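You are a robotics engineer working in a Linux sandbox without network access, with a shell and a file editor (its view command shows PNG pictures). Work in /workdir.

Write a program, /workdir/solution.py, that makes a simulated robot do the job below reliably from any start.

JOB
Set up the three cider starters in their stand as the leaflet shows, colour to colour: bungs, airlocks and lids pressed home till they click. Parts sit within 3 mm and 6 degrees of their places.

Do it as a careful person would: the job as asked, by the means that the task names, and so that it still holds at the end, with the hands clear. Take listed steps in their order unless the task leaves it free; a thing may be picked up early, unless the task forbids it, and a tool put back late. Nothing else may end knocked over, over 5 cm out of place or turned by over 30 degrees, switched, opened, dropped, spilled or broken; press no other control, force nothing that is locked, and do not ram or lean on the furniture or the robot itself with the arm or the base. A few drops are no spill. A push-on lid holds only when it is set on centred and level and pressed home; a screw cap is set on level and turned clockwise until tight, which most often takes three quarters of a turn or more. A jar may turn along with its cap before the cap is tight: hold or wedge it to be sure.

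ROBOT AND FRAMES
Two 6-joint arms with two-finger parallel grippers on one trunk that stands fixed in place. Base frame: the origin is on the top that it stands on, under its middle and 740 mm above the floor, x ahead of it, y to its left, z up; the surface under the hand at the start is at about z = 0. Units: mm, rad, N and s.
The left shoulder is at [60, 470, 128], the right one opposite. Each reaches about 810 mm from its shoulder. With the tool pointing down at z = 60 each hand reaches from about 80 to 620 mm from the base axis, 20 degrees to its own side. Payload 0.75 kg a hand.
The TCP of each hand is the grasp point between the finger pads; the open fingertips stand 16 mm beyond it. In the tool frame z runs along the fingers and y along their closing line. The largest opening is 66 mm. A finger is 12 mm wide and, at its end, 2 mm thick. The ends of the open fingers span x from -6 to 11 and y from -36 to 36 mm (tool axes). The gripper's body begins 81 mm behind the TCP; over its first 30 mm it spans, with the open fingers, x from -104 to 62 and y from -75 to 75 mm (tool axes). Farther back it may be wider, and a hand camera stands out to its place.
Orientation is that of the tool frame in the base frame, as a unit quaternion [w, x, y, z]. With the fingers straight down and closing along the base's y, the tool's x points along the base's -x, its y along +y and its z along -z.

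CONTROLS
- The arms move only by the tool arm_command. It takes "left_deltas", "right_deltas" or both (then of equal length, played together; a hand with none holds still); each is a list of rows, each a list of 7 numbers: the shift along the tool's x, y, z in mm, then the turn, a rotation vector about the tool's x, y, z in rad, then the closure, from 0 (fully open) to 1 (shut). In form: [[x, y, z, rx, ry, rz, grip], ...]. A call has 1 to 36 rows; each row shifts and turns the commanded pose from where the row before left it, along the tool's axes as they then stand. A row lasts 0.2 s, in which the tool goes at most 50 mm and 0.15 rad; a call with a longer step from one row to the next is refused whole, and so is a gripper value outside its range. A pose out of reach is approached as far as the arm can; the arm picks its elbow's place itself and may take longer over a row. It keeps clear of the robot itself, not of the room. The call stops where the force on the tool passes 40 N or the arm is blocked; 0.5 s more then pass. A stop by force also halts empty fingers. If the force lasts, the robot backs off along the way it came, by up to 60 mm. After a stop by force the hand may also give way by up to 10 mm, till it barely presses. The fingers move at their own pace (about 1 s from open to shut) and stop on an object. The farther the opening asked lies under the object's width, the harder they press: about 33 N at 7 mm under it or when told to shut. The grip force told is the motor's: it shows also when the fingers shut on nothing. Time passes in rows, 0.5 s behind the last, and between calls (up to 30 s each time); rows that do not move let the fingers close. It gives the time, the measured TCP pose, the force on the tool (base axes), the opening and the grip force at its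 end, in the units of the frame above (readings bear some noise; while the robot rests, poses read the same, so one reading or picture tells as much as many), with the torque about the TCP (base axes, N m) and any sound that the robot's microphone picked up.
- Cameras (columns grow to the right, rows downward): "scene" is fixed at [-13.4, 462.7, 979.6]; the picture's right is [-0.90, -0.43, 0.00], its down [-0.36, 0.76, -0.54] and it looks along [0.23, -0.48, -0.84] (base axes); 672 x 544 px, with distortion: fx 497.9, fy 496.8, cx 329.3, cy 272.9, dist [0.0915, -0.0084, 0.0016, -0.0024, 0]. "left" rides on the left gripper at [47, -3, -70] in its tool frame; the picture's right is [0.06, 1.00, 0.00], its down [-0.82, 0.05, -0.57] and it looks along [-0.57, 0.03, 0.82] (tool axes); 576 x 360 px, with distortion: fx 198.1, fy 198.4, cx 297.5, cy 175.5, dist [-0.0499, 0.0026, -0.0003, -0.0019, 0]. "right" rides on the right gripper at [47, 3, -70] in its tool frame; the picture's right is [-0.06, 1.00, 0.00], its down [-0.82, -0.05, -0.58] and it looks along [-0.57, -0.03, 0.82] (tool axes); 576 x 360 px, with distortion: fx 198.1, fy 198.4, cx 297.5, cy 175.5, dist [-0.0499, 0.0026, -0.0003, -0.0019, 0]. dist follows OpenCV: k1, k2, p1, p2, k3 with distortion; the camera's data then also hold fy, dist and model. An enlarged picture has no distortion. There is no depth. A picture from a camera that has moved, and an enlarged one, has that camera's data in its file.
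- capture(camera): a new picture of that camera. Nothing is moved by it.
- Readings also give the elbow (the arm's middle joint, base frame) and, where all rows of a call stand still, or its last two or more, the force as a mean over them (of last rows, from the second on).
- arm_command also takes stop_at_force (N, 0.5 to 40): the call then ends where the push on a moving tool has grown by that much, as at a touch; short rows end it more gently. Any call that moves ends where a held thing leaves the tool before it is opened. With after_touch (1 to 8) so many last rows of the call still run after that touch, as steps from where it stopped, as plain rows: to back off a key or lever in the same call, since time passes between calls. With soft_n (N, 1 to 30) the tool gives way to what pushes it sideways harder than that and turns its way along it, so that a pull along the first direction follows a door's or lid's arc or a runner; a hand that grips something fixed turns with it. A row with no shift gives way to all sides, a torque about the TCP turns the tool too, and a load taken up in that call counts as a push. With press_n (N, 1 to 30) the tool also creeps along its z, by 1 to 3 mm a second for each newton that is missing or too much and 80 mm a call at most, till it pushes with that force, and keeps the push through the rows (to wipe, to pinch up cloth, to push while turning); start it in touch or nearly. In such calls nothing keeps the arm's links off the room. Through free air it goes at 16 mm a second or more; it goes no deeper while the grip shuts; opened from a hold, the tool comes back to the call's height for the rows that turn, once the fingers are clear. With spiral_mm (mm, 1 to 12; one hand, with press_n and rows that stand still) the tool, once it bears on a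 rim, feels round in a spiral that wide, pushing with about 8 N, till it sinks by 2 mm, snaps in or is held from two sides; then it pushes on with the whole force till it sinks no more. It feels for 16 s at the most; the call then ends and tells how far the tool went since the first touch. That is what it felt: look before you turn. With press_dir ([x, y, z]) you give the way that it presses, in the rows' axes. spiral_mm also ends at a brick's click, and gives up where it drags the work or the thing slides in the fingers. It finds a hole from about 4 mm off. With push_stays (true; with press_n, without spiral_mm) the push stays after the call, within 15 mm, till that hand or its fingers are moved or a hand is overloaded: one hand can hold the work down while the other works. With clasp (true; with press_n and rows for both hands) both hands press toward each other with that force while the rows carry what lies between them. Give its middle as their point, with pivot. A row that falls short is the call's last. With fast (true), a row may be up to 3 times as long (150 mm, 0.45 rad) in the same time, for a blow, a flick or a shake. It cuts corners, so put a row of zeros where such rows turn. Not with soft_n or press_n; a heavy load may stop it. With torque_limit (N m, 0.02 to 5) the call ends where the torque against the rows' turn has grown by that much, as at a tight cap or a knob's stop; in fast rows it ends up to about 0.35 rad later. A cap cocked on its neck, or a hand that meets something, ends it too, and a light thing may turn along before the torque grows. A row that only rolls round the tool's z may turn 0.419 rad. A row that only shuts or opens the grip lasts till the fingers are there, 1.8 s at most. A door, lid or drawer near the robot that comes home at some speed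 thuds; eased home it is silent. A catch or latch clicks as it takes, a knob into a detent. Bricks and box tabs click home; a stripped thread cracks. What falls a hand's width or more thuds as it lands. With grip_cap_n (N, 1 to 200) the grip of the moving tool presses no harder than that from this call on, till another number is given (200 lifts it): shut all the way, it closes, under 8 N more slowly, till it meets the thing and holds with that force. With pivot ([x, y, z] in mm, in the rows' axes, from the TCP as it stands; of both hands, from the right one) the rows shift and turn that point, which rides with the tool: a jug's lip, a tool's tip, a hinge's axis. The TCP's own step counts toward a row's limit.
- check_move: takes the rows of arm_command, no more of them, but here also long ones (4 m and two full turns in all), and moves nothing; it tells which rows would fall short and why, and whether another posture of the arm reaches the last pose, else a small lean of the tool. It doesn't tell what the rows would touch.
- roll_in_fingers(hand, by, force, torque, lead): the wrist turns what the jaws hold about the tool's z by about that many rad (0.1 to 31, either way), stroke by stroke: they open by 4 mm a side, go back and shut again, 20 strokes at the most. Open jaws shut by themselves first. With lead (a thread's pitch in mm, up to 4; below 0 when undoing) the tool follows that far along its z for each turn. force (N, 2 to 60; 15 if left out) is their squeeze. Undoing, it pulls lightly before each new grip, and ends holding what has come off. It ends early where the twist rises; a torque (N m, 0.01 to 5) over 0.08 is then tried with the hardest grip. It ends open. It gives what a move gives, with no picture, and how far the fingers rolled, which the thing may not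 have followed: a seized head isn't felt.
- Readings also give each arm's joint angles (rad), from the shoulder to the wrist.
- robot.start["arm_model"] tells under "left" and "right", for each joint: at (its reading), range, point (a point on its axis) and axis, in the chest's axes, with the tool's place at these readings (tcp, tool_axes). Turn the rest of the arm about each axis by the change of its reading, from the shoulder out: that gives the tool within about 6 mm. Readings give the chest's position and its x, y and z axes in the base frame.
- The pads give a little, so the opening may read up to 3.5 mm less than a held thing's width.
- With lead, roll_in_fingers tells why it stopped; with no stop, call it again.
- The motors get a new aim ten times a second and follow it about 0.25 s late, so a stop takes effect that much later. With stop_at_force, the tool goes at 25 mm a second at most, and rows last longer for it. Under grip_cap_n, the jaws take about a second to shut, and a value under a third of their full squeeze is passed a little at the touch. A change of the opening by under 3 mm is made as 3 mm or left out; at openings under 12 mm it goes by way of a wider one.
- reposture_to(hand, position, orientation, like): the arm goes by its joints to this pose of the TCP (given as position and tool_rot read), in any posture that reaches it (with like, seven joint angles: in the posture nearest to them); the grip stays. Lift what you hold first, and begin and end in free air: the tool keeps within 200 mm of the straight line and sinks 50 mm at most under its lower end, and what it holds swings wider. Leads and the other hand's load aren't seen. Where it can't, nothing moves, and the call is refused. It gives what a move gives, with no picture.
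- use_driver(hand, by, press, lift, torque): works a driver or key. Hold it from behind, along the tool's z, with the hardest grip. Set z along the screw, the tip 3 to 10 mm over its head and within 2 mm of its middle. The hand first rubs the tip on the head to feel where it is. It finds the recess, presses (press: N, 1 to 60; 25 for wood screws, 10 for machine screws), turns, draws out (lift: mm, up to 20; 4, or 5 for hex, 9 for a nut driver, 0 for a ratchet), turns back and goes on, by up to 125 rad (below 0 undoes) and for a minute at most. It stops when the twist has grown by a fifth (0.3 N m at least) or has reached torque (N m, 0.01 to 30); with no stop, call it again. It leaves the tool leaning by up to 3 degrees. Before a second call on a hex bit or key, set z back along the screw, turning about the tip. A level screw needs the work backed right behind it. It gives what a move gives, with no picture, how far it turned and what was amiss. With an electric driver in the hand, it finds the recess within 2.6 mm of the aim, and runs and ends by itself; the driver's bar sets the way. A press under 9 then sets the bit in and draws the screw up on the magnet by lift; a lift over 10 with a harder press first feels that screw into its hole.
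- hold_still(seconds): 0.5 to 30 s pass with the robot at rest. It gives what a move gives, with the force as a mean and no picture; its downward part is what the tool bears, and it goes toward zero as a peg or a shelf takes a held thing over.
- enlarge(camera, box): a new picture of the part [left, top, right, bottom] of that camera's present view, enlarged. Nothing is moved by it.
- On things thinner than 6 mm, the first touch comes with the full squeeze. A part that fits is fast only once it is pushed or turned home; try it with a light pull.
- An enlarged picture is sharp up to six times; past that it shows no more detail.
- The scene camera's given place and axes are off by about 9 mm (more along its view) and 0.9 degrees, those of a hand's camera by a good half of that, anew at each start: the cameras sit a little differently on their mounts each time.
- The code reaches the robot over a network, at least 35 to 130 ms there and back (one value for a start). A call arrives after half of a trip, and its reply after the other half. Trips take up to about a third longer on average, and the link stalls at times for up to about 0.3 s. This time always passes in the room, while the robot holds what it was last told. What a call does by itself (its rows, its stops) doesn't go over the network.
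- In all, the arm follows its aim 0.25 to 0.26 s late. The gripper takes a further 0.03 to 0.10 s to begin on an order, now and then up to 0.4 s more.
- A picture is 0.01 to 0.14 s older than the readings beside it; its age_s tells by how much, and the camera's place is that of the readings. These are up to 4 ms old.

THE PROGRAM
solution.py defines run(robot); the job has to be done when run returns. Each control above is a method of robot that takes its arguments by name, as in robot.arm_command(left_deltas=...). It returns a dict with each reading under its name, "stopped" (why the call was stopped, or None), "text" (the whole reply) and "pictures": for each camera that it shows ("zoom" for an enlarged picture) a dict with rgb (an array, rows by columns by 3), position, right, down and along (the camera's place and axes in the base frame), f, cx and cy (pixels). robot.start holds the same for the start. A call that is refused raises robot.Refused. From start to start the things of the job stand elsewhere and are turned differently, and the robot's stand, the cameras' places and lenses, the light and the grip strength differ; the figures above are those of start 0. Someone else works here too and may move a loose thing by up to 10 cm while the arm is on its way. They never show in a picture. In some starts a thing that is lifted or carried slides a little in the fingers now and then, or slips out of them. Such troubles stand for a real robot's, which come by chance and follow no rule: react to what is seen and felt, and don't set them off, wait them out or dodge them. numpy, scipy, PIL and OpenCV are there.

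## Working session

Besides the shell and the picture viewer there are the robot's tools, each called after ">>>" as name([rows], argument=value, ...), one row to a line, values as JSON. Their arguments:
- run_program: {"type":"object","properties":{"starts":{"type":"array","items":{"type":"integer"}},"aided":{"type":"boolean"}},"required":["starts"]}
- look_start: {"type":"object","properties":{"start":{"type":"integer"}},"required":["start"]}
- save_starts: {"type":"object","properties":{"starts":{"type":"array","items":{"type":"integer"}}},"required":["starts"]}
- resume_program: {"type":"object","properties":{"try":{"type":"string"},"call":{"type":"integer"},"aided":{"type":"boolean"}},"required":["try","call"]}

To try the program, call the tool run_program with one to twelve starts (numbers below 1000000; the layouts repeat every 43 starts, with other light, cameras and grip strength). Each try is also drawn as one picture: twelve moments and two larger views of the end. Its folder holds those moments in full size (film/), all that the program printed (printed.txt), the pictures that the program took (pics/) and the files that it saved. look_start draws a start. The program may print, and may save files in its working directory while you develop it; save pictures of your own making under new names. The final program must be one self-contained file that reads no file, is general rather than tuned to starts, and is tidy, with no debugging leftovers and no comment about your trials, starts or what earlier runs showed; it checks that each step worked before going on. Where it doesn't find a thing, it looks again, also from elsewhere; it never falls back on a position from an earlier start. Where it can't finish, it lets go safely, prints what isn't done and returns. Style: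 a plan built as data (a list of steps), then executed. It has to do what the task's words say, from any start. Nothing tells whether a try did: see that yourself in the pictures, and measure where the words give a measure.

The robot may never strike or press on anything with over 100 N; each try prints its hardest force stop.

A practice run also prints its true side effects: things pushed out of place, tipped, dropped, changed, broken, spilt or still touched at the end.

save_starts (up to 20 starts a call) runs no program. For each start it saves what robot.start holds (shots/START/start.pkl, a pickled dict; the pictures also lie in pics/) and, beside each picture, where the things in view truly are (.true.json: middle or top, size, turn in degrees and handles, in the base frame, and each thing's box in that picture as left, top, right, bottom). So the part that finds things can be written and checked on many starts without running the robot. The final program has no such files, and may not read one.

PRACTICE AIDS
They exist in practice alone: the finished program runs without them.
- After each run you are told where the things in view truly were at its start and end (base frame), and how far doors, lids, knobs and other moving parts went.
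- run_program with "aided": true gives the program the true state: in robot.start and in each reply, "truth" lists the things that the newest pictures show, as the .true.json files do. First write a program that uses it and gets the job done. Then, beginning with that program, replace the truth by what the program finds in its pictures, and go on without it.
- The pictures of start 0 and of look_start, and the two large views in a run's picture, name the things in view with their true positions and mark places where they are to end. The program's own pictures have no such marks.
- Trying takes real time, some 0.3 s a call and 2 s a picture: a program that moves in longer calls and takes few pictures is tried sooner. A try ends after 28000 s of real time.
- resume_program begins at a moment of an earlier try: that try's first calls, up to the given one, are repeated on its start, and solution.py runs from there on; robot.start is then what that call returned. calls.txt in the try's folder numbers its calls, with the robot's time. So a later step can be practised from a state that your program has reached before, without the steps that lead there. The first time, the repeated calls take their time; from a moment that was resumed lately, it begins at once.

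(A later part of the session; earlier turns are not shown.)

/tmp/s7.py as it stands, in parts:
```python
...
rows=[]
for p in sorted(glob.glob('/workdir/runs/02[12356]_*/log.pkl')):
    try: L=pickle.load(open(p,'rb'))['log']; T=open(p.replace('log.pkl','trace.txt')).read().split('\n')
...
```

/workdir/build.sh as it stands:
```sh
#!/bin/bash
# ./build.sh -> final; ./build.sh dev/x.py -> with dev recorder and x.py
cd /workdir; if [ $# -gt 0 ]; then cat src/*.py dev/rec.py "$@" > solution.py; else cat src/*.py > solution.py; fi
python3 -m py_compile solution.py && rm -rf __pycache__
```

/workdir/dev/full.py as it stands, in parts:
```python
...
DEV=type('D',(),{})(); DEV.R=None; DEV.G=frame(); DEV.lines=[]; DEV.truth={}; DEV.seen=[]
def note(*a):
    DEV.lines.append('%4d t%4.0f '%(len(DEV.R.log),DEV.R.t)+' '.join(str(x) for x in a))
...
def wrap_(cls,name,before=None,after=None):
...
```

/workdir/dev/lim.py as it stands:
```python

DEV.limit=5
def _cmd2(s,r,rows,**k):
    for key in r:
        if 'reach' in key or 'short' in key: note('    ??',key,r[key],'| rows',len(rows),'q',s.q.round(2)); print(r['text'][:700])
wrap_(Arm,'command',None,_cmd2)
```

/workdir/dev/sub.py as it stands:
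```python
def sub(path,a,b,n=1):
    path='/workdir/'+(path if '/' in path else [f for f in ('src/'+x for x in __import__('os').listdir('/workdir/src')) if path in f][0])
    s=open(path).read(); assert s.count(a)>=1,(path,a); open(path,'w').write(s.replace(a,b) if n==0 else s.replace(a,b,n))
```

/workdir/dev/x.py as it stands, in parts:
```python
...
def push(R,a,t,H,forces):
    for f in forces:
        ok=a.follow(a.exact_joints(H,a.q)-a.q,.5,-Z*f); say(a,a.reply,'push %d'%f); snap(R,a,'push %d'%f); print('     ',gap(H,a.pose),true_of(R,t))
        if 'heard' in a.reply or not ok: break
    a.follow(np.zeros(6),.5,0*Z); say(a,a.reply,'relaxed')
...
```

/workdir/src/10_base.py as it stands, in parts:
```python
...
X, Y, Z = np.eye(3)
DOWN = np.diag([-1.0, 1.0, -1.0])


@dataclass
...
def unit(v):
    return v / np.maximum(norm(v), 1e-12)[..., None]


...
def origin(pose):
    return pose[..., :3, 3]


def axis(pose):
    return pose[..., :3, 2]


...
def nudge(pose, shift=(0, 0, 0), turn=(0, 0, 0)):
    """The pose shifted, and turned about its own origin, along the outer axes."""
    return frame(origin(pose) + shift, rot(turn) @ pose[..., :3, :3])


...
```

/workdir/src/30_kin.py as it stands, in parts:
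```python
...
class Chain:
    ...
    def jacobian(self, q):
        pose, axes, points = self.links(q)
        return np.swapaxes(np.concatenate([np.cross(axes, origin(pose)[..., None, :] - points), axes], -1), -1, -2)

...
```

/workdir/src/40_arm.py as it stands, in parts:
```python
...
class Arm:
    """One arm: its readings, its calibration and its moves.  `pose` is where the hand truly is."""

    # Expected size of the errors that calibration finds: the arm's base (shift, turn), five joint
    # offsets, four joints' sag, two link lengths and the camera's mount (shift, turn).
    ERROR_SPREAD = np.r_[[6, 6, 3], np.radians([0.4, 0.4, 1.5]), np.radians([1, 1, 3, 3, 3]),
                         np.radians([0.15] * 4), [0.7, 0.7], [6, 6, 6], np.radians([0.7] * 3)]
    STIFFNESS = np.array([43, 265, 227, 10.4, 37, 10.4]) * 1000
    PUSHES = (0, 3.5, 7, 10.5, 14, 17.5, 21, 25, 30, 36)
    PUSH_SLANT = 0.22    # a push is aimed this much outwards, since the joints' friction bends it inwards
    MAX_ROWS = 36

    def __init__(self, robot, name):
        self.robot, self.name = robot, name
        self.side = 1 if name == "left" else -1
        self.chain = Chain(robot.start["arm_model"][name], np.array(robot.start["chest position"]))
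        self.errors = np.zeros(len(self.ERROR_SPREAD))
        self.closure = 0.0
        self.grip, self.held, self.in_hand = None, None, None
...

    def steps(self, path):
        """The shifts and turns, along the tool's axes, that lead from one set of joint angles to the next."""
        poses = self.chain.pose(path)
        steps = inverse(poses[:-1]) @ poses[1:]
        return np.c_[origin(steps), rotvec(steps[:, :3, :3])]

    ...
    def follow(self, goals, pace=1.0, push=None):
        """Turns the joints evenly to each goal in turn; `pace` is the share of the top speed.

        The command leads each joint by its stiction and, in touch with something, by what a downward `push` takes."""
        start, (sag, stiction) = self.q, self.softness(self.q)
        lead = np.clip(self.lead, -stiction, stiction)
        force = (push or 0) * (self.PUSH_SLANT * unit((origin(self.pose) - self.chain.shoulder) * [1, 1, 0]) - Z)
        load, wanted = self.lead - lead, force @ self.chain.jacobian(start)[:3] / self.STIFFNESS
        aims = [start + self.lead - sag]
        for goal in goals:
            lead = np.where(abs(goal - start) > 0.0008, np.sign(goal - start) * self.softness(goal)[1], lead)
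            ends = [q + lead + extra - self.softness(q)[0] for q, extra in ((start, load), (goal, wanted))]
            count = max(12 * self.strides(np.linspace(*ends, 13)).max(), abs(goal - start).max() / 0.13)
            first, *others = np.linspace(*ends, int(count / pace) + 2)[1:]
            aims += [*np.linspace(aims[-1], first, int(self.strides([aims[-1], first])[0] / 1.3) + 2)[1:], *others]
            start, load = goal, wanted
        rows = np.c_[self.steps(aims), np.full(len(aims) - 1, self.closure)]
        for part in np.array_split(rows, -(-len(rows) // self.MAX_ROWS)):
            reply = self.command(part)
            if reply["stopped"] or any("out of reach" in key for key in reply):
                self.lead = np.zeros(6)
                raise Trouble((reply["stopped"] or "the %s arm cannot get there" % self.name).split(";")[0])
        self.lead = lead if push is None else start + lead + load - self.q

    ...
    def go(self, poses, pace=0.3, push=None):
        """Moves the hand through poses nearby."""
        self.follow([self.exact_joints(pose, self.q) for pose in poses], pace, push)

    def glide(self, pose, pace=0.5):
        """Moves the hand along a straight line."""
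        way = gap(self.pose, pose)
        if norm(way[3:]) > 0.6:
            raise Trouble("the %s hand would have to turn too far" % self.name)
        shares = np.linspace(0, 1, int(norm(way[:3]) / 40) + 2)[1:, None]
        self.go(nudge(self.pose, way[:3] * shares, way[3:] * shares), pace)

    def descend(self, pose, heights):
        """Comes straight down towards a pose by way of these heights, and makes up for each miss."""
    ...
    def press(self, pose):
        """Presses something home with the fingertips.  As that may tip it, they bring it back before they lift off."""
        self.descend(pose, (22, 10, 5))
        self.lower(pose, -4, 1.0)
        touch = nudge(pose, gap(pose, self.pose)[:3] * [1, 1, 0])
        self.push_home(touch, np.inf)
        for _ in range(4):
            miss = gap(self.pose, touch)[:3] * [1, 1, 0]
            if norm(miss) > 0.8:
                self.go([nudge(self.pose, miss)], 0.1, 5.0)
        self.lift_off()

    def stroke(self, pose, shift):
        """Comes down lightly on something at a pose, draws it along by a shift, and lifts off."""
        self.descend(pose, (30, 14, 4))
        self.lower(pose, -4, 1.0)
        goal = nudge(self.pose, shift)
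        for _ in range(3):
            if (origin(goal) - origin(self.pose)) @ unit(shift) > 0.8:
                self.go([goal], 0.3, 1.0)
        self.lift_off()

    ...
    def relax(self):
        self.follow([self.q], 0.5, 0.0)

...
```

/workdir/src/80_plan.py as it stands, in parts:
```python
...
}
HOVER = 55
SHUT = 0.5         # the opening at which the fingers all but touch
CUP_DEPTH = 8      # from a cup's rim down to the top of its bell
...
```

```bash
cd /workdir && cat > /tmp/e1.py <<'E'
exec(open('/workdir/dev/sub.py').read())
sub('arm','''    PUSH_SLANT = 0.22    # a push is aimed this much outwards, since the joints' friction bends it inwards
''','''    PUSH_SLANT = 0.65
''')
sub('arm','''        force = (push or 0) * (self.PUSH_SLANT * unit((origin(self.pose) - self.chain.shoulder) * [1, 1, 0]) - Z)
        load, wanted = self.lead - lead, force @ self.chain.jacobian(start)[:3] / self.STIFFNESS
''','''        load, wanted = self.lead - lead, self.winding(push or 0)
''')
sub('arm','''    def steps(self, path):
''','''    def winding(self, push):
        """How far the command has to lead the joints for a downward push.

        Friction bends the push of free fingertips away from their lean, so it is aimed partly along it."""
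        slant = self.PUSH_SLANT * axis(self.pose) * [1, 1, 0] * (self.closure < 1)
        return push * (slant - Z) @ self.chain.jacobian(self.q)[:3] / self.STIFFNESS

    def steps(self, path):
''')
sub('arm','''        self.descend(pose, (22, 10, 5))
''','''        self.descend(pose, (22, 10, 7))
''')
sub('arm','''                self.go([nudge(self.pose, miss)], 0.1, 5.0)
        self.lift_off()
''','''                self.go([nudge(self.pose, miss)], 0.1, 5.0)
        self.lift_off(HOVER)
''')
sub('arm','''        self.lift_off()

    def lift_off(self):
        self.relax()
        self.go([nudge(self.pose, 4 * Z)], 0.05)
        self.go([nudge(self.pose, 10 * Z)])
        self.rise()

    def rise(self):
        self.glide(nudge(self.pose, HOVER * Z))
''','''        self.lift_off(HOVER + 14)

    def lift_off(self, height):
        """Rises without a jolt from what the fingertips rest on."""
        self.relax()
        self.go([nudge(self.pose, 4 * Z)], 0.05)
        self.go([nudge(self.pose, 10 * Z)])
        self.rise(height - 14)

    def rise(self, height=HOVER):
        self.glide(nudge(self.pose, height * Z))
''')
sub('plan','''HOVER = 55
''','')
sub('base','''DOWN = np.diag([-1.0, 1.0, -1.0])
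''','''DOWN = np.diag([-1.0, 1.0, -1.0])
HOVER = 55    # how far above its work a hand comes and goes
''')
E
python3 /tmp/e1.py; cat > dev/lidlog.py <<'E'

def _pressed(s, r, pose):
    T = [e for e in DEV.R.log if e['name'] == 'arm_command']
    note('    PRESSED', s.name, s.grip.lean)
wrap_(Arm, 'press', None, _pressed)
wrap_(Arm, 'lift_off', lambda s, h: note('    lift_off at', origin(s.pose).round(1)))
wrap_(Arm, 'push_home', lambda s, p, h: note('    touch at', origin(s.pose).round(1)), lambda s, r, p, h: note('    pushed at', origin(s.pose).round(1)))
E
./build.sh dev/full.py dev/lim.py dev/lidlog.py && awk 'length>120' src/*.py; rm -rf old/src_044; cp -r src old/src_044; sed -n '/def press/,/def relax/p' src/40_arm.py
```

```text
    def press(self, pose):
        """Presses something home with the fingertips.  As that may tip it, they bring it back before they lift off."""
        self.descend(pose, (22, 10, 7))
        self.lower(pose, -4, 1.0)
        touch = nudge(pose, gap(pose, self.pose)[:3] * [1, 1, 0])
        self.push_home(touch, np.inf)
        for _ in range(4):
            miss = gap(self.pose, touch)[:3] * [1, 1, 0]
            if norm(miss) > 0.8:
                self.go([nudge(self.pose, miss)], 0.1, 5.0)
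        self.lift_off(HOVER)

    def stroke(self, pose, shift):
        """Comes down lightly on something at a pose, draws it along by a shift, and lifts off."""
        self.descend(pose, (30, 14, 4))
        self.lower(pose, -4, 1.0)
        goal = nudge(self.pose, shift)
        for _ in range(3):
            if (origin(goal) - origin(self.pose)) @ unit(shift) > 0.8:
                self.go([goal], 0.3, 1.0)
        self.lift_off(HOVER + 14)

    def lift_off(self, height):
        """Rises without a jolt from what the fingertips rest on."""
        self.relax()
        self.go([nudge(self.pose, 4 * Z)], 0.05)
        self.go([nudge(self.pose, 10 * Z)])
        self.rise(height - 14)

    def rise(self, height=HOVER):
        self.glide(nudge(self.pose, height * Z))
        self.wait()

    def relax(self):
```

>>> run_program(starts=[37,80,33,76,1,51,12,49], aided=true)

```text
start 37: the program ran to its end; ended at 160 s after 94 calls; force stops 0; side effects: none; picture: runs/044_start37/film.png
truly, at the start (base frame, mm): bottle stand middle [345.0, 120.0, 16.0], turned 97.0 degrees; yellow starter bottle middle [355.0, 560.0, 61.0], turned 0.0 degrees; float bell middle [376.0, -187.0, 17.0], turned 153.0 degrees; green starter bottle middle [408.0, 425.0, 61.0], turned 71.0 degrees; float bell middle [254.0, -168.0, 17.0], turned -30.0 degrees; red starter bottle middle [210.0, 340.0, 61.0], turned -108.0 degrees; float bell middle [269.0, -101.0, 17.0], turned 79.0 degrees; yellow bung middle [377.0, 322.0, 13.0], turned 62.0 degrees; yellow airlock middle [467.0, 132.0, 17.0], turned 56.0 degrees; yellow airlock lid middle [522.0, -82.0, 6.0], turned -13.0 degrees; green bung middle [173.0, 556.0, 13.0], turned -156.0 degrees; green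 airlock middle [599.0, -89.0, 17.0], turned -47.0 degrees; green airlock lid middle [471.0, -2.0, 6.0], turned 64.0 degrees; red bung middle [156.0, 173.0, 13.0], turned -82.0 degrees; red airlock middle [115.0, 37.0, 17.0], turned 88.0 degrees; red airlock lid middle [156.0, -45.0, 6.0], turned -116.0 degrees
truly, at the end (base frame, mm): bottle stand middle [345.0, 120.0, 16.0], turned 97.0 degrees; yellow starter bottle middle [355.0, 560.0, 61.0], turned 0.0 degrees; float bell middle [376.0, -187.0, 17.0], turned 153.0 degrees; green starter bottle middle [408.0, 425.0, 61.0], turned 71.0 degrees; float bell middle [254.0, -168.0, 17.0], turned -30.0 degrees; red starter bottle middle [210.0, 340.0, 61.0], turned -108.0 degrees; float bell middle [269.0, -101.0, 17.0], turned 79.0 degrees; yellow bung middle [377.0, 322.0, 13.0], turned 62.0 degrees; yellow airlock middle [467.0, 132.0, 17.0], turned 56.0 degrees; yellow airlock lid middle [522.0, -82.0, 6.0], turned -13.0 degrees; green bung middle [173.0, 556.0, 13.0], turned -156.0 degrees; green airlock middle [599.0, -89.0, 17.0], turned -47.0 degrees; green airlock lid middle [471.0, -2.0, 6.0], turned 64.0 degrees; red bung middle [156.0, 173.0, 13.0], turned -82.0 degrees; red airlock middle [115.0, 37.0, 17.0], turned 88.0 degrees; red airlock lid middle [156.0, -45.0, 6.0], turned -116.0 degrees
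right_tool_rot: [0.006, -0.098, 0.995, 0.002]
right_force: [1.2, 1.0, 0.1]
right_moment: [-0.01, -0.01, 0.03]
right_gripper_width: 66.0
right_finger_force: 0.0
right_joint angles: [0.194, -0.374, 0.0, 1.868, 0.003, 1.
Trouble: the left arm cannot get there
t: 145.6
left_position: [180.3, 549.5, 97.2]
left_tool_rot: [-0.091, 0.89, -0.198, -0.4]
left_force: [0.5, -0.5, 4.7]
left_moment: [0.06, 0.21, -0.01]
left_gripper_width: 38.1
left_finger_force: 0.0
left_joint angles: [-0.059, -0.086, 0.0, 2.395, -0.368, 1.607, 2.782]
left_elbow: [93.9, 472.1, 431.9]
left hand out of reach, approached as far as the arm can: row 3 (row 3: the arm would meet the robot's body; short by 12.0 mm and 0.0 rad)
right_position: [302.8, -421.4, 252.5]
right_tool_rot: [0.006, -0.098, 0.995, 0.002]
right_force: [1.5, 0.2, -0.1]
right_moment: [-0.02, 0.01, -0.01]
right_gripper_width: 66.0
right_finger_force: 0.0
right_joint angles: [0.194, -0.374, 0.0, 1.868, 0.003, 1.63
Trouble: the left arm cannot get there
t: 152.7
left_position: [179.2, 549.7, 98.4]
left_tool_rot: [-0.09, 0.889, -0.199, -0.403]
left_force: [0.9, 0.3, 4.1]
left_moment: [0.09, 0.24, -0.01]
left_gripper_width: 38.1
left_finger_force: 0.0
left_joint angles: [-0.061, -0.084, 0.0, 2.395, -0.37, 1.613, 2.777]
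left_elbow: [94.0, 472.1, 432.0]
left hand out of reach, approached as far as the arm can: row 3 (row 3: the arm would meet the robot's body; short by 14.0 mm and 0.0 rad)
right_position: [302.7, -421.4, 252.7]
right_tool_rot: [0.007, -0.098, 0.995, 0.002]
right_force: [1.2, 0.6, 0.5]
right_moment: [-0.01, 0.0, 0.0]
right_gripper_width: 66.0
right_finger_force: 0.1
right_joint angles: [0.194, -0.374, 0.0, 1.868, 0.003, 1.635, -
Trouble: the left arm cannot get there
t: 160.0
left_position: [178.9, 548.6, 99.4]
left_tool_rot: [-0.09, 0.89, -0.197, -0.402]
left_force: [0.6, -0.8, 5.4]
left_moment: [0.09, 0.26, 0.06]
left_gripper_width: 38.1
left_finger_force: 0.0
left_joint angles: [-0.059, -0.091, 0.0, 2.395, -0.367, 1.618, 2.78]
left_elbow: [92.0, 472.1, 432.0]
left hand out of reach, approached as far as the arm can: row 3 (row 3: the arm would meet the robot's body; short by 15.0 mm and 0.0 rad)
right_position: [302.6, -421.4, 252.8]
right_tool_rot: [0.007, -0.098, 0.995, 0.002]
right_force: [-0.1, -0.2, -0.5]
right_moment: [-0.01, 0.01, 0.01]
right_gripper_width: 66.0
right_finger_force: 0.0
right_joint angles: [0.194, -0.375, 0.0, 1.868, 0.003, 1.63
Trouble: the left arm cannot get there
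ABORT
calls 94 t 160.0

start 80: the program ran to its end; ended at 1115 s after 955 calls; force stops 0; side effects: none; picture: runs/044_start80/film.png
truly, at the start (base frame, mm): bottle stand middle [345.0, 120.0, 16.0], turned 97.0 degrees; yellow starter bottle middle [355.0, 560.0, 61.0], turned 0.0 degrees; float bell middle [376.0, -187.0, 17.0], turned 153.0 degrees; green starter bottle middle [408.0, 425.0, 61.0], turned 71.0 degrees; float bell middle [254.0, -168.0, 17.0], turned -30.0 degrees; red starter bottle middle [210.0, 340.0, 61.0], turned -108.0 degrees; float bell middle [269.0, -101.0, 17.0], turned 79.0 degrees; yellow bung middle [377.0, 322.0, 13.0], turned 62.0 degrees; yellow airlock middle [467.0, 132.0, 17.0], turned 56.0 degrees; yellow airlock lid middle [522.0, -82.0, 6.0], turned -13.0 degrees; green airlock middle [599.0, -89.0, 17.0], turned -47.0 degrees; green airlock lid middle [471.0, -2.0, 6.0], turned 64.0 degrees; red bung middle [156.0, 173.0, 13.0], turned -82.0 degrees; red airlock middle [115.0, 37.0, 17.0], turned 88.0 degrees; red airlock lid middle [156.0, -45.0, 6.0], turned -116.0 degrees; airlock holder middle [440.0, -150.0, 13.0], turned -90.0 degrees
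truly, at the end (base frame, mm): bottle stand middle [344.0, 120.0, 16.0], turned 97.0 degrees; yellow starter bottle middle [351.0, 26.0, 69.0], turned -74.0 degrees; float bell middle [331.0, 215.0, 165.0], turned -120.0 degrees; green starter bottle middle [340.0, 119.0, 69.0], turned 24.0 degrees; red starter bottle middle [330.0, 215.0, 69.0], turned -110.0 degrees; yellow bung middle [351.0, 26.0, 131.0], turned 33.0 degrees; yellow airlock middle [351.0, 26.0, 157.0], turned 167.0 degrees; yellow airlock lid middle [351.0, 26.0, 189.0], turned 7.0 degrees; green bung middle [340.0, 119.0, 131.0], turned 60.0 degrees; green airlock middle [340.0, 119.0, 157.0], turned -173.0 degrees; green airlock lid middle [340.0, 119.0, 189.0], turned 109.0 degrees; red bung middle [330.0, 215.0, 131.0], turned -53.0 degrees; red airlock middle [330.0, 215.0, 157.0], turned 166.0 degrees; red airlock lid middle [330.0, 215.0, 189.0], turned -82.0 degrees; airlock holder middle [440.0, -150.0, 13.0], turned -90.0 degrees; leaflet middle [629.0, 191.0, 133.0], turned -93.0 degrees
gauge [ 3.4 -1.8] -0.16 err [1.2 0.7 1.3 0.5 1.8 0.6 0.4 1.4 0.8 0.8 0.9 0.9 1.2 0.6 0.3 0.6]  [] walls [ 780.  872. -564.] holder [ 436. -148.] leaflet [528. 196.]
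All three starters are set up.
calls 955 t 1115.3

start 33: the program ran to its end; ended at 971 s after 855 calls; force stops 0; side effects: none; picture: runs/044_start33/film.png
truly, at the start (base frame, mm): bottle stand middle [230.0, -11.0, 16.0], turned -171.0 degrees; yellow starter bottle middle [481.0, 252.0, 61.0], turned 119.0 degrees; float bell middle [434.0, -431.0, 17.0], turned 172.0 degrees; green starter bottle middle [377.0, 483.0, 61.0], turned 121.0 degrees; float bell middle [453.0, 10.0, 17.0], turned 168.0 degrees; red starter bottle middle [235.0, 194.0, 61.0], turned -66.0 degrees; float bell middle [206.0, -269.0, 17.0], turned -45.0 degrees; yellow bung middle [336.0, 178.0, 13.0], turned -49.0 degrees; yellow airlock middle [535.0, -284.0, 17.0], turned -97.0 degrees; yellow airlock lid middle [245.0, -386.0, 6.0], turned 57.0 degrees; green bung middle [321.0, 100.0, 13.0], turned 159.0 degrees; green airlock middle [355.0, -203.0, 17.0], turned -66.0 degrees; green airlock lid middle [533.0, -26.0, 6.0], turned -136.0 degrees; red bung middle [457.0, 134.0, 13.0], turned -121.0 degrees; red airlock middle [473.0, -100.0, 17.0], turned 162.0 degrees; red airlock lid middle [372.0, -420.0, 6.0], turned 81.0 degrees
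truly, at the end (base frame, mm): bottle stand middle [230.0, -11.0, 16.0], turned -171.0 degrees; yellow starter bottle middle [325.0, -1.0, 69.0], turned 86.0 degrees; float bell middle [136.0, -28.0, 165.0], turned -101.0 degrees; green starter bottle middle [231.0, -16.0, 69.0], turned 124.0 degrees; red starter bottle middle [136.0, -29.0, 69.0], turned -52.0 degrees; yellow bung middle [325.0, -1.0, 131.0], turned -68.0 degrees; yellow airlock middle [325.0, -1.0, 157.0], turned -88.0 degrees; yellow airlock lid middle [325.0, -1.0, 189.0], turned -50.0 degrees; green bung middle [231.0, -16.0, 131.0], turned 139.0 degrees; green airlock middle [231.0, -16.0, 157.0], turned -137.0 degrees; green airlock lid middle [231.0, -16.0, 189.0], turned -112.0 degrees; red bung middle [136.0, -29.0, 131.0], turned -133.0 degrees; red airlock middle [136.0, -29.0, 157.0], turned -124.0 degrees; red airlock lid middle [136.0, -29.0, 189.0], turned 142.0 degrees; airlock holder middle [440.0, -300.0, 13.0], turned -90.0 degrees
gauge [5.9 0. ] -0.36 err [0.5 0.8 1.  0.2 0.4 0.5 0.5 0.4 0.6 0.6 0.5 0.3 0.1 1.1 0.5 0.5]  [] walls [ 776.  720. -720.] holder [ 436. -296.] leaflet [576. -12.]
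All three starters are set up.
calls 855 t 970.5

start 76: the program ran to its end; ended at 958 s after 774 calls; force stops 0; side effects: none; picture: runs/044_start76/film.png
truly, at the start (base frame, mm): bottle stand middle [230.0, -11.0, 16.0], turned -171.0 degrees; yellow starter bottle middle [481.0, 252.0, 61.0], turned 118.0 degrees; float bell middle [434.0, -431.0, 17.0], turned 172.0 degrees; green starter bottle middle [377.0, 483.0, 61.0], turned 121.0 degrees; float bell middle [453.0, 10.0, 17.0], turned 168.0 degrees; red starter bottle middle [235.0, 194.0, 61.0], turned -66.0 degrees; yellow bung middle [336.0, 178.0, 13.0], turned -49.0 degrees; yellow airlock middle [535.0, -284.0, 17.0], turned -97.0 degrees; yellow airlock lid middle [245.0, -386.0, 6.0], turned 57.0 degrees; green bung middle [321.0, 100.0, 13.0], turned 159.0 degrees; green airlock middle [355.0, -203.0, 17.0], turned -66.0 degrees; green airlock lid middle [533.0, -26.0, 6.0], turned -136.0 degrees; red bung middle [457.0, 134.0, 13.0], turned -121.0 degrees; red airlock middle [473.0, -100.0, 17.0], turned 162.0 degrees; red airlock lid middle [372.0, -420.0, 6.0], turned 80.0 degrees; airlock holder middle [440.0, -300.0, 13.0], turned -90.0 degrees
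truly, at the end (base frame, mm): bottle stand middle [230.0, -11.0, 16.0], turned -171.0 degrees; yellow starter bottle middle [324.0, -1.0, 69.0], turned 71.0 degrees; float bell middle [138.0, -27.0, 165.0], turned -118.0 degrees; green starter bottle middle [231.0, -16.0, 69.0], turned 121.0 degrees; float bell middle [323.0, -2.0, 165.0], turned 172.0 degrees; red starter bottle middle [137.0, -29.0, 69.0], turned -52.0 degrees; float bell middle [231.0, -17.0, 165.0], turned -29.0 degrees; yellow bung middle [324.0, -1.0, 131.0], turned -61.0 degrees; yellow airlock middle [324.0, -1.0, 157.0], turned 162.0 degrees; yellow airlock lid middle [324.0, -1.0, 189.0], turned -42.0 degrees; green bung middle [231.0, -16.0, 131.0], turned 137.0 degrees; green airlock middle [231.0, -16.0, 157.0], turned -73.0 degrees; green airlock lid middle [231.0, -16.0, 189.0], turned -105.0 degrees; red bung middle [137.0, -29.0, 131.0], turned -140.0 degrees; red airlock middle [137.0, -29.0, 157.0], turned -120.0 degrees; red airlock lid middle [137.0, -29.0, 189.0], turned 144.0 degrees
gauge [ 7.2 -0.5] -0.38 err [0.5 1.7 1.  0.2 0.4 0.5 0.9 0.  0.5 0.1 0.4 1.1 0.7 1.1 0.5 0.3]  [] walls [ 768.  720. -716.] holder [ 432. -296.] leaflet [576. -12.]
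Trouble: the yellow airlock is not where it was
All three starters are set up.
calls 774 t 957.8

start 1: the program ran to its end; ended at 1036 s after 883 calls; force stops 0; side effects: none; picture: runs/044_start1/film.png
truly, at the start (base frame, mm): bottle stand middle [427.0, 84.0, 16.0], turned 104.0 degrees; yellow starter bottle middle [202.0, 440.0, 61.0], turned -108.0 degrees; float bell middle [193.0, -158.0, 17.0], turned -31.0 degrees; green starter bottle middle [482.0, 324.0, 61.0], turned -84.0 degrees; float bell middle [254.0, -162.0, 17.0], turned 93.0 degrees; red starter bottle middle [217.0, 177.0, 61.0], turned -77.0 degrees; float bell middle [116.0, -181.0, 17.0], turned 76.0 degrees; yellow bung middle [267.0, 265.0, 13.0], turned 164.0 degrees; yellow airlock middle [277.0, -68.0, 17.0], turned -121.0 degrees; yellow airlock lid middle [192.0, -17.0, 6.0], turned 139.0 degrees; green bung middle [218.0, 96.0, 13.0], turned 91.0 degrees; green airlock middle [189.0, -378.0, 17.0], turned -56.0 degrees; green airlock lid middle [502.0, -236.0, 6.0], turned -14.0 degrees; red bung middle [331.0, 324.0, 13.0], turned -106.0 degrees; red airlock middle [333.0, -428.0, 17.0], turned 73.0 degrees; red airlock lid middle [339.0, -183.0, 6.0], turned 134.0 degrees
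truly, at the end (base frame, mm): bottle stand middle [426.0, 84.0, 16.0], turned 104.0 degrees; yellow starter bottle middle [446.0, -11.0, 69.0], turned -14.0 degrees; green starter bottle middle [421.0, 82.0, 69.0], turned -115.0 degrees; red starter bottle middle [398.0, 174.0, 69.0], turned -64.0 degrees; float bell middle [397.0, 174.0, 165.0], turned 120.0 degrees; yellow bung middle [446.0, -11.0, 131.0], turned -82.0 degrees; yellow airlock middle [446.0, -11.0, 157.0], turned -119.0 degrees; yellow airlock lid middle [446.0, -11.0, 189.0], turned -174.0 degrees; green bung middle [421.0, 82.0, 131.0], turned 105.0 degrees; green airlock middle [421.0, 82.0, 157.0], turned -123.0 degrees; green airlock lid middle [421.0, 82.0, 189.0], turned 87.0 degrees; red bung middle [398.0, 174.0, 131.0], turned -121.0 degrees; red airlock middle [398.0, 174.0, 157.0], turned -137.0 degrees; red airlock lid middle [398.0, 174.0, 189.0], turned -122.0 degrees; airlock holder middle [440.0, -250.0, 13.0], turned -90.0 degrees
gauge [-5.2  1. ] 0.31 err [0.3 0.5 0.8 1.2 0.3 0.9 0.1 0.3 0.4 0.8 0.5 0.8 0.4 0.5 0.6 0.6]  [] walls [ 784.  772. -676.] holder [ 444. -252.] leaflet [560.  24.]
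t: 483.8
left_position: [295.6, 432.0, 253.5]
left_tool_rot: [-0.01, 0.131, 0.991, 0.034]
left_force: [1.1, 0.1, 0.2]
left_moment: [0.0, 0.0, 0.0]
left_gripper_width: 18.4
left_finger_force: 0.0
left_joint angles: [0.216, -0.379, 0.0, 1.869, -0.066, 1.677, -0.054]
left_elbow: [5.8, 481.9, 429.3]
right_position: [565.9, -206.0, 234.8]
right_tool_rot: [-0.446, 0.749, -0.352, 0.341]
right_force: [9.7, 7.4, 0.0]
right_moment: [-0.18, 0.18, -0.07]
right_gripper_width: 50.2
right_finger_force: 0.1
right_joint angles: [0.482, 0.154, 0.0, 1.784, -0.264, 0.012, -1.52]
right_elbow: [152.9, -422.2, 415.0]
right hand out of reach, approached as far as the arm can: row 19 (row 19: the arm can't take that
Trouble: the right arm cannot get there
All three starters are set up.
calls 883 t 1035.5

start 51: the program ran to its end; ended at 1035 s after 821 calls; force stops 0; side effects: none; picture: runs/044_start51/film.png
truly, at the start (base frame, mm): bottle stand middle [264.0, 14.0, 16.0], turned 89.0 degrees; yellow starter bottle middle [277.0, 311.0, 61.0], turned -171.0 degrees; float bell middle [182.0, 9.0, 17.0], turned 176.0 degrees; green starter bottle middle [414.0, 239.0, 61.0], turned 64.0 degrees; float bell middle [104.0, -273.0, 17.0], turned -145.0 degrees; red starter bottle middle [377.0, 95.0, 61.0], turned 61.0 degrees; yellow bung middle [368.0, -44.0, 13.0], turned -160.0 degrees; yellow airlock middle [484.0, -316.0, 17.0], turned -15.0 degrees; yellow airlock lid middle [505.0, -388.0, 6.0], turned 56.0 degrees; green bung middle [22.0, 224.0, 13.0], turned -102.0 degrees; green airlock middle [394.0, -146.0, 17.0], turned -65.0 degrees; green airlock lid middle [34.0, -153.0, 6.0], turned 45.0 degrees; red bung middle [101.0, 307.0, 13.0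], turned -21.0 degrees; red airlock middle [198.0, -214.0, 17.0], turned 115.0 degrees; red airlock lid middle [75.0, 57.0, 6.0], turned -3.0 degrees; leaflet middle [558.0, -40.0, 133.0], turned -91.0 degrees
truly, at the end (base frame, mm): bottle stand middle [264.0, 14.0, 16.0], turned 89.0 degrees; yellow starter bottle middle [258.0, -80.0, 69.0], turned -68.0 degrees; green starter bottle middle [259.0, 14.0, 69.0], turned 64.0 degrees; red starter bottle middle [261.0, 110.0, 69.0], turned 32.0 degrees; float bell middle [259.0, 109.0, 165.0], turned -1.0 degrees; yellow bung middle [258.0, -80.0, 131.0], turned -164.0 degrees; yellow airlock middle [258.0, -80.0, 157.0], turned -105.0 degrees; yellow airlock lid middle [258.0, -80.0, 189.0], turned 111.0 degrees; green bung middle [259.0, 14.0, 131.0], turned -57.0 degrees; green airlock middle [259.0, 14.0, 157.0], turned -152.0 degrees; green airlock lid middle [259.0, 14.0, 189.0], turned 13.0 degrees; red bung middle [261.0, 110.0, 131.0], turned -40.0 degrees; red airlock middle [261.0, 110.0, 157.0], turned -154.0 degrees; red airlock lid middle [261.0, 110.0, 189.0], turned 78.0 degrees; airlock holder middle [340.0, -300.0, 13.0], turned -90.0 degrees
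gauge [-1.   2.5] -0.8 err [0.5 1.3 0.4 0.3 0.5 0.5 0.9 0.2 0.3 0.4 0.7 0.4 0.6 0.4 0.8 0.5]  [] walls [ 684.  724. -720.] holder [ 344. -296.] leaflet [464. -40.]
Trouble: the yellow airlock does not sit as it should
All three starters are set up.
calls 821 t 1035.0

start 12: the program ran to its end; ended at 993 s after 871 calls; force stops 0; side effects: none; picture: runs/044_start12/film.png
truly, at the start (base frame, mm): bottle stand middle [402.0, 50.0, 16.0], turned -96.0 degrees; yellow starter bottle middle [378.0, 332.0, 61.0], turned 71.0 degrees; float bell middle [381.0, -176.0, 17.0], turned 59.0 degrees; green starter bottle middle [79.0, 248.0, 61.0], turned 178.0 degrees; float bell middle [300.0, -48.0, 17.0], turned 153.0 degrees; red starter bottle middle [540.0, 386.0, 61.0], turned 99.0 degrees; float bell middle [234.0, -235.0, 17.0], turned -85.0 degrees; yellow bung middle [223.0, 308.0, 13.0], turned 88.0 degrees; yellow airlock middle [136.0, -151.0, 17.0], turned 114.0 degrees; yellow airlock lid middle [320.0, -182.0, 6.0], turned 56.0 degrees; green bung middle [142.0, 328.0, 13.0], turned -31.0 degrees; green airlock middle [183.0, -42.0, 17.0], turned -67.0 degrees; green airlock lid middle [164.0, 65.0, 6.0], turned 13.0 degrees; red bung middle [233.0, 193.0, 13.0], turned -10.0 degrees; red airlock middle [528.0, -181.0, 17.0], turned 89.0 degrees; red airlock lid middle [511.0, -15.0, 6.0], turned -94.0 degrees
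truly, at the end (base frame, mm): bottle stand middle [401.0, 51.0, 16.0], turned -96.0 degrees; yellow starter bottle middle [414.0, 145.0, 69.0], turned 55.0 degrees; float bell middle [405.0, 50.0, 165.0], turned -68.0 degrees; green starter bottle middle [405.0, 51.0, 69.0], turned -148.0 degrees; red starter bottle middle [396.0, -45.0, 69.0], turned 52.0 degrees; float bell middle [397.0, -45.0, 165.0], turned 52.0 degrees; yellow bung middle [414.0, 145.0, 131.0], turned 97.0 degrees; yellow airlock middle [414.0, 145.0, 157.0], turned -153.0 degrees; yellow airlock lid middle [414.0, 145.0, 189.0], turned 150.0 degrees; green bung middle [405.0, 51.0, 131.0], turned -141.0 degrees; green airlock middle [405.0, 51.0, 157.0], turned -151.0 degrees; green airlock lid middle [405.0, 51.0, 189.0], turned -102.0 degrees; red bung middle [396.0, -45.0, 131.0], turned 122.0 degrees; red airlock middle [396.0, -45.0, 157.0], turned -134.0 degrees; red airlock lid middle [396.0, -45.0, 189.0], turned -145.0 degrees; airlock holder middle [440.0, -250.0, 13.0], turned -90.0 degrees
gauge [4.  0.8] -0.03 err [0.8 0.2 1.3 0.  0.8 0.2 0.6 0.2 0.6 0.4 0.5 0.2 0.2 0.5 0.4 0.5]  [] walls [ 776.  768. -672.] holder [ 436. -252.] leaflet [580.  28.]
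All three starters are set up.
calls 871 t 993.5

start 49: the program ran to its end; ended at 1028 s after 800 calls; force stops 0; side effects: none; picture: runs/044_start49/film.png
truly, at the start (base frame, mm): bottle stand middle [329.0, 21.0, 16.0], turned 177.0 degrees; yellow starter bottle middle [382.0, 321.0, 61.0], turned 145.0 degrees; float bell middle [492.0, -284.0, 17.0], turned -53.0 degrees; green starter bottle middle [95.0, 321.0, 61.0], turned -167.0 degrees; float bell middle [206.0, -206.0, 17.0], turned 150.0 degrees; red starter bottle middle [292.0, 432.0, 61.0], turned -15.0 degrees; float bell middle [181.0, -252.0, 17.0], turned -84.0 degrees; yellow bung middle [418.0, 471.0, 13.0], turned 113.0 degrees; yellow airlock middle [314.0, -192.0, 17.0], turned -110.0 degrees; yellow airlock lid middle [33.0, -182.0, 6.0], turned -73.0 degrees; green bung middle [187.0, 305.0, 13.0], turned 34.0 degrees; green airlock middle [393.0, -113.0, 17.0], turned -84.0 degrees; green airlock lid middle [475.0, -109.0, 6.0], turned -77.0 degrees; red bung middle [182.0, -82.0, 13.0], turned 133.0 degrees; red airlock middle [314.0, -495.0, 17.0], turned 59.0 degrees; red airlock lid middle [264.0, -285.0, 6.0], turned -36.0 degrees
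truly, at the end (base frame, mm): bottle stand middle [328.0, 20.0, 16.0], turned 177.0 degrees; yellow starter bottle middle [422.0, 10.0, 69.0], turned 111.0 degrees; float bell middle [420.0, 10.0, 165.0], turned -43.0 degrees; green starter bottle middle [329.0, 17.0, 69.0], turned -46.0 degrees; float bell middle [233.0, 23.0, 165.0], turned 2.0 degrees; red starter bottle middle [232.0, 21.0, 69.0], turned -78.0 degrees; yellow bung middle [422.0, 10.0, 131.0], turned -166.0 degrees; yellow airlock middle [422.0, 10.0, 157.0], turned -104.0 degrees; yellow airlock lid middle [422.0, 10.0, 189.0], turned 83.0 degrees; green bung middle [329.0, 17.0, 131.0], turned 17.0 degrees; green airlock middle [329.0, 17.0, 157.0], turned -87.0 degrees; green airlock lid middle [329.0, 17.0, 189.0], turned -62.0 degrees; red bung middle [232.0, 21.0, 131.0], turned 136.0 degrees; red airlock middle [232.0, 21.0, 157.0], turned -127.0 degrees; red airlock lid middle [232.0, 21.0, 189.0], turned -150.0 degrees; airlock holder middle [390.0, -300.0, 13.0], turned -90.0 degrees
gauge [-7.7  0.7] 0.44 err [0.9 0.8 0.8 0.8 0.4 0.6 0.6 0.3 0.8 0.6 0.6 0.5 0.5 0.7 0.3 0.3]  [] walls [ 744.  720. -732.] holder [ 396. -304.] leaflet [544. -44.]
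Trouble: the bell does not sit as it should
Trouble: the yellow lid slid in the fingers
All three starters are set up.
calls 800 t 1027.5
```

```bash
cd /workdir; cut -c1-220 runs/044_start37/trace.txt | head -40; head -3 runs/044_start37/printed.txt | cut -c1-250; echo; grep -n "green bung" runs/044_start80/trace.txt | head -8 | cut -c1-200; head -14 runs/044_start80/trace.txt | cut -c1-170
```

```text
  68 t  93 PICK green bung green False
  70 t 131     ?? left hand out of reach, approached as far as the arm can row 32 (row 32: the arm would meet the robot's body; short by 5.0 mm and 0.052 rad) | rows 32 q [ 0.05 -0.05  2.4   0.35  1.57 -2.75]
  70 t 131 RECOVER the left arm cannot get there
  74 t 135 PICK green bung green False
  76 t 138     ?? left hand out of reach, approached as far as the arm can row 2 (row 2: the arm would meet the robot's body; short by 14.0 mm and 0.017 rad) | rows 2 q [ 0.06 -0.09  2.4   0.36  1.62 -2.78]
  76 t 138 RECOVER the left arm cannot get there
  80 t 142 PICK green bung green False
  82 t 146     ?? left hand out of reach, approached as far as the arm can row 3 (row 3: the arm would meet the robot's body; short by 12.0 mm and 0.0 rad) | rows 3 q [ 0.06 -0.08  2.39  0.37  1.61 -2.78]
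  82 t 146 RECOVER the left arm cannot get there
  86 t 150 PICK green bung green False
  88 t 153     ?? left hand out of reach, approached as far as the arm can row 3 (row 3: the arm would meet the robot's body; short by 14.0 mm and 0.0 rad) | rows 3 q [ 0.06 -0.09  2.4   0.37  1.61 -2.78]
  88 t 153 RECOVER the left arm cannot get there
  92 t 157 PICK green bung green False
  94 t 160     ?? left hand out of reach, approached as far as the arm can row 3 (row 3: the arm would meet the robot's body; short by 15.0 mm and 0.0 rad) | rows 3 q [ 0.06 -0.09  2.4   0.37  1.62 -2.78]
  94 t 160 RECOVER the left arm cannot get there
gauge [ 2.8 -1.5] -0.25 err [0.7 0.6 1.1 0.3 1.3 0.6 0.3 0.9 0.6 0.4 0.6 0.5 1.1 0.6 0.  0.4]  [] walls [ 780.  612. -564.] holder [ 436. -148.] leaflet [532. 192.]
t: 131.3
left_position: [183.4, 545.4, 85.5]

104: 273 t 337 PICK green bung green True
106: 278 t 346   see_part green bung sup 1.00/1.00 moved [-0.   0.8 -1.7] est-true [ 1.  -0.7 -1.7] tilt 0/0 true [173. 556.  13.]
108: 284 t 351   see_part green bung sup 1.00/1.00 moved [ 0.1 -0.2  0.3] est-true [ 1.  -0.9 -1.3] tilt 0/0 true [173. 556.  13.]
110: 291 t 358   see_held green bung sup 1.00/1.00 w 29.2 dG [-0.4  0.   0.2] [ 0. -0.  0.] est-true [ 1.  -0.2 -1.8] tilt 0/0 true [174. 554.  68.]
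111: 291 t 358 PUT green bung green True left lean -25 -25
113: 296 t 370   see_held green bung sup 0.90/0.90 w 29.2 dG [ 1.8 -0.1 -0. ] [1. 2. 0.] est-true [-0.4  0.4  3.6] tilt 2/2 true [338. 119. 183.]
119: 309 t 380   see_held green bung sup 0.99/0.99 w 30.9 dG [-1.   0.1  1. ] [-1.  3. -0.] est-true [ 0.3 -0.5  2. ] tilt 3/1 true [339. 119. 132.]
120: 313 t 384 FINISH green bung
  68 t  90 PICK green airlock green False
  71 t 126   at right [590. -96.  90.] q [ 0.6   0.79  0.9   0.05  0.95 -0.26] miss [-3.3  3.3 -6.9]
  73 t 126   see_part green airlock sup 1.00/1.00 moved [ 0.7  1.  -0.8] est-true [-0.4  1.9 -0.8] tilt 90/90 true [599. -89.  17.]
  75 t 128     descend 28 miss [0.3 0.7 0.4] [-0.  -0.3 -0. ]
  77 t 129   see_part green airlock sup 1.00/1.00 moved [0.2 0.1 0.3] est-true [-0.2  2.  -0.4] tilt 90/90 true [599. -89.  17.]
  79 t 131     descend 0 miss [ 0.3 -0.7  0.6] [ 0.1 -0.2 -0.2]
  84 t 136   see_held green airlock sup 1.00/1.00 w 45.5 dG [-0.7  0.1 -0.5] [0. 0. 0.] est-true [-0.3  0.9  0. ] tilt 90/90 true [600. -89.  76.]
  84 t 136 PUT green airlock green False right lean -90 -23
  86 t 148   at right [ 430. -380.   96.] q [ 0.25  0.15  1.83 -0.04  1.15 -1.39] miss [-0.3  1.9  0.8]
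  88 t 148   see_held green airlock sup 0.99/0.99 w 45.5 dG [0.  0.  0.3] [-0.  0. -0.] est-true [0.3 1.  0.4] tilt 90/89 true [ 422. -382.   72.]
  92 t 152     descend 6 miss [ 0.7  0.2 -0.5] [ 0.1 -0.1  0.2]
  93 t 153     sink 6.0 push 1 off [-0.5 -0.6  0.2] [-0.   0.1 -0.1] Fz 8.9 
  94 t 154     sink 4.2 push 1 off [-0.3 -1.5 -1. ] [-0.  -0.1 -0.1] Fz 15.2 
  95 t 154     sink 3.0 push 1 off [-0.2 -1.6 -1.1] [-0.  -0.1 -0.3] Fz 13.5 
```

```bash
cd /workdir && sed -i "s#runs/02\[12356\]_\*#runs/044_*#" /tmp/s7.py && python3 /tmp/s7.py 2>&1 | grep -v Warn | tail -20; for s in 51 49 1 76; do echo == $s; grep -B7 -A3 "RECOVER" runs/044_start$s/trace.txt | cut -c1-190; done
```

```text
  k=(d>=lo)&(d<hi); print('drift',lo,hi,k.sum(),'rms shift',np.sqrt((s[k]**2).mean()).round(2),'>=2',(s[k]>=2).sum(),'along',((R[k,:2]*R[k,2:4]).sum(1)/d[k]).mean().round(2))
  ret = ret.dtype.type(ret / rcount)
044_start33 red shift [0. 2.] drift [ 0.5 -0.6] last [0.1 0.2] push 21.0  right [130. -25. 265.] q [ 1.4   0.35  0.96  0.02  1.82 -0.09] 
044_start49 red shift [0. 2.] drift [-1.4 -0.7] last [-0.4  0.2] push 14.0  left [242.  14. 266.] q [-1.17  0.38  0.93 -0.01  1.69  0.46] 
21
drift 0 1 5 rms shift 1.1 >=2 1 along -0.36
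drift 1 2 13 rms shift 0.78 >=2 1 along 0.03
drift 2 3 2 rms shift 0.71 >=2 0 along -0.07
drift 3 4 0 rms shift nan >=2 0 along nan
drift 4 6 1 rms shift 1.0 >=2 0 along -1.0
drift 6 20 0 rms shift nan >=2 0 along nan
push 14.0 10 0.84 drift 1.4
push 18.0 4 0.87 drift 1.3
push 21.0 6 0.91 drift 1.2
push 25.0 1 1.0 drift 4.2
== 51
 412 t 509     touch at [259.6 -83.1 167. ]
 413 t 510     sink 1.2 push 0 off [0.8 1.1 1.3] [-0.3 -1.   0.6] Fz 5.3 
 414 t 511     sink 1.0 push 4 off [0.9 1.1 0.7] [-0.4 -0.9  0.6] Fz 10.4 
 415 t 512     !! right None snap F [-0.1, 1.0, 15.2] w 32.0
 415 t 512     sink 1.0 push 7 off [-0.  -0.4 -0.1] [-1.  -1.   0.6] Fz 15.2 snap
 415 t 512     pushed at [259.4 -83.5 165.7]
 420 t 516   see_starter yellow airlock sup 0.41/0.41 moved [0. 0. 0.] est-true [-0.7 -0.2  1. ] tilt 0/0 true [258. -80. 157.]
 420 t 516 RECOVER the yellow airlock does not sit as it should
 422 t 518 SEARCH stand
 425 t 528   at left [256.  58. 284.] q [-0.96  0.48  0.78 -0.48  1.95 -1.27] miss [ 1.4 -2.  -7.2]
 429 t 542   at right [ 342. -185.  253.] q [0.4  0.07 1.6  0.84 1.57 1.24] miss [-1.7  2.  -0.5]
== 49
 517 t 656   see_starter yellow airlock sup 0.93/0.93 moved [-0.2 -0.9  1. ] est-true [ 0.4 -0.1  1.1] tilt 0/0 true [422.  11. 157.]
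 520 t 659     descend 45 miss [-0.1 -0.4 -0.4] [-0.2 -0.2 -0.1]
 521 t 660     sink 6.0 push 0 off [ 0.6 -0.8 39.4] [-0.2 -0.2 -0.1] Fz 4.7 
 522 t 660     sink 6.0 push 0 off [ 0.5 -1.  34.5] [-0.   0.1 -0.2] Fz 4.0 
 523 t 661     sink 5.5 push 0 off [-0.6 -0.3 27.4] [-0.2  0.3  0. ] Fz 4.0 
 528 t 666     white 0.19178921568627452
 528 t 666   see_starter bell sup 0.84/0.84 moved [0. 0. 0.] est-true [ 2.4 -0.1  1.1] tilt 0/0 true [420.  11. 165.]
 528 t 666 RECOVER the bell does not sit as it should
 530 t 668 FINISH bell
 534 t 678   at left [428.  10. 267.] q [-0.87  0.42  1.   -0.07  1.14  0.28] miss [ 0.5 -0.5 -6.7]
 535 t 678     white 1.0
--
 614 t 795     descend 28 miss [-0.2 -0.9  1.5] [ 0.1  0.3 -0.4]
 616 t 796   see_part yellow lid sup 0.99/0.99 moved [ 0.1 -0.1 -0. ] est-true [-0.3  0.3  0.9] tilt 1/0 true [  33. -182.    6.]
 618 t 798     descend 0 miss [0.5 0.  0.5] [0.1 0.1 0.1]
 623 t 803   see_held yellow lid sup 1.00/1.00 w 40.1 dG [ 0.2  0.3 -0.3] [-0. -0.  0.] est-true [-0.6  0.4  1.6] tilt 0/0 true [  35. -183.   59.]
 623 t 803 PUT yellow lid yellow True right lean 38 38
 626 t 817   at right [427.  -0. 261.] q [ 0.89  0.43  0.99  0.08  1.09 -0.18] miss [-0.7 -1.2  3.7]
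 628 t 817   see_held yellow lid sup 0.40/1.00 w 40.1 dG [2.8 0.1 3. ] [-1. -2.  1.] est-true [ 0.3 -0.3  0.4] tilt 2/2 true [421.   8. 244.]
 628 t 817 RECOVER the yellow lid slid in the fingers
 630 t 820 PUT yellow lid yellow True right lean 38 36
 632 t 824   at right [425.   3. 262.] q [ 1.03  0.52  0.82 -0.35  1.26  0.51] miss [-1.7  0.  -0.4]
 634 t 824   see_held yellow lid sup 1.00/1.00 w 40.1 dG [-0.   0.   0.1] [-0. -0.  0.] est-true [0.6 0.3 0.4] tilt 0/0 true [420.   9. 244.]
== 1
 397 t 471     sink 1.0 push 10 off [-1.9 -1.2  1. ] [-1.6 -2.1  1.2] Fz 18.2 
 398 t 472     !! right None snap F [-1.0, 1.9, 21.1] w 32.4
 398 t 472     sink 1.0 push 14 off [-3.6 -3.1 -0.1] [-3.1 -3.   2.1] Fz 21.1 snap
 398 t 472     pushed at [445.8 -21.8 164.5]
 403 t 477   see_starter yellow airlock sup 0.61/0.61 moved [ 0.2 -0.3  0.1] est-true [0.4 0.4 0.3] tilt 0/0 true [446.  -9. 157.]
 403 t 477 PICK green airlock green True
 405 t 484     ?? right hand out of reach, approached as far as the arm can row 19 (row 19: the arm can't take that pose from this posture; short by 5.0 mm and 0.087 rad) | rows 26 q [ 0.48 
 405 t 484 RECOVER the right arm cannot get there
 407 t 485 PICK green airlock green True
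 410 t 495   at right [ 197. -385.   81.] q [ 0.06 -0.18  2.46 -2.73 -1.4  -2.21] miss [0.8 0.2 3.4]
 412 t 495   see_part green airlock sup 0.99/0.99 moved [ 0.7 -0.5 -0.4] est-true [ 0.5 -0.4 -0.4] tilt 90/90 true [ 189. -378.   17.]
== 76
 363 t 447     pushed at [318.6   1.  160.9]
 364 t 449     lift_off at [318.9  -0.1 161.1]
 369 t 455     PRESSED left 12
 370 t 455   see_starter yellow bung sup 0.84/0.84 moved [ 0.5  0.  -1.3] est-true [ 0.1 -0.3  0.5] tilt 0/0 true [324.   0. 131.]
 370 t 455 PICK yellow airlock yellow True
 374 t 478   at right [ 527. -288.   70.] q [0.14 0.48 1.53 0.69 1.06 1.58] miss [-0.6 -0.4 -4.4]
 376 t 478   see_part yellow airlock sup 0.00/0.00 moved [0. 0. 0.] est-true [ 14.2 -83.4   0. ] tilt 90/90 true [ 520. -201.   17.]
 376 t 478 RECOVER the yellow airlock is not where it was
 378 t 480 SEARCH yellow airlock
 380 t 486   at right [ 425. -261.  276.] q [ 0.54  0.13  1.24 -0.07  1.62  0.95] miss [-1.6  2.  -1.1]
 382 t 486   spot yellow airlock sup 0.98/0.98 est-true [-0.6 -0.3  0.6] tilt 90/90 true [ 520. -201.   17.]
```

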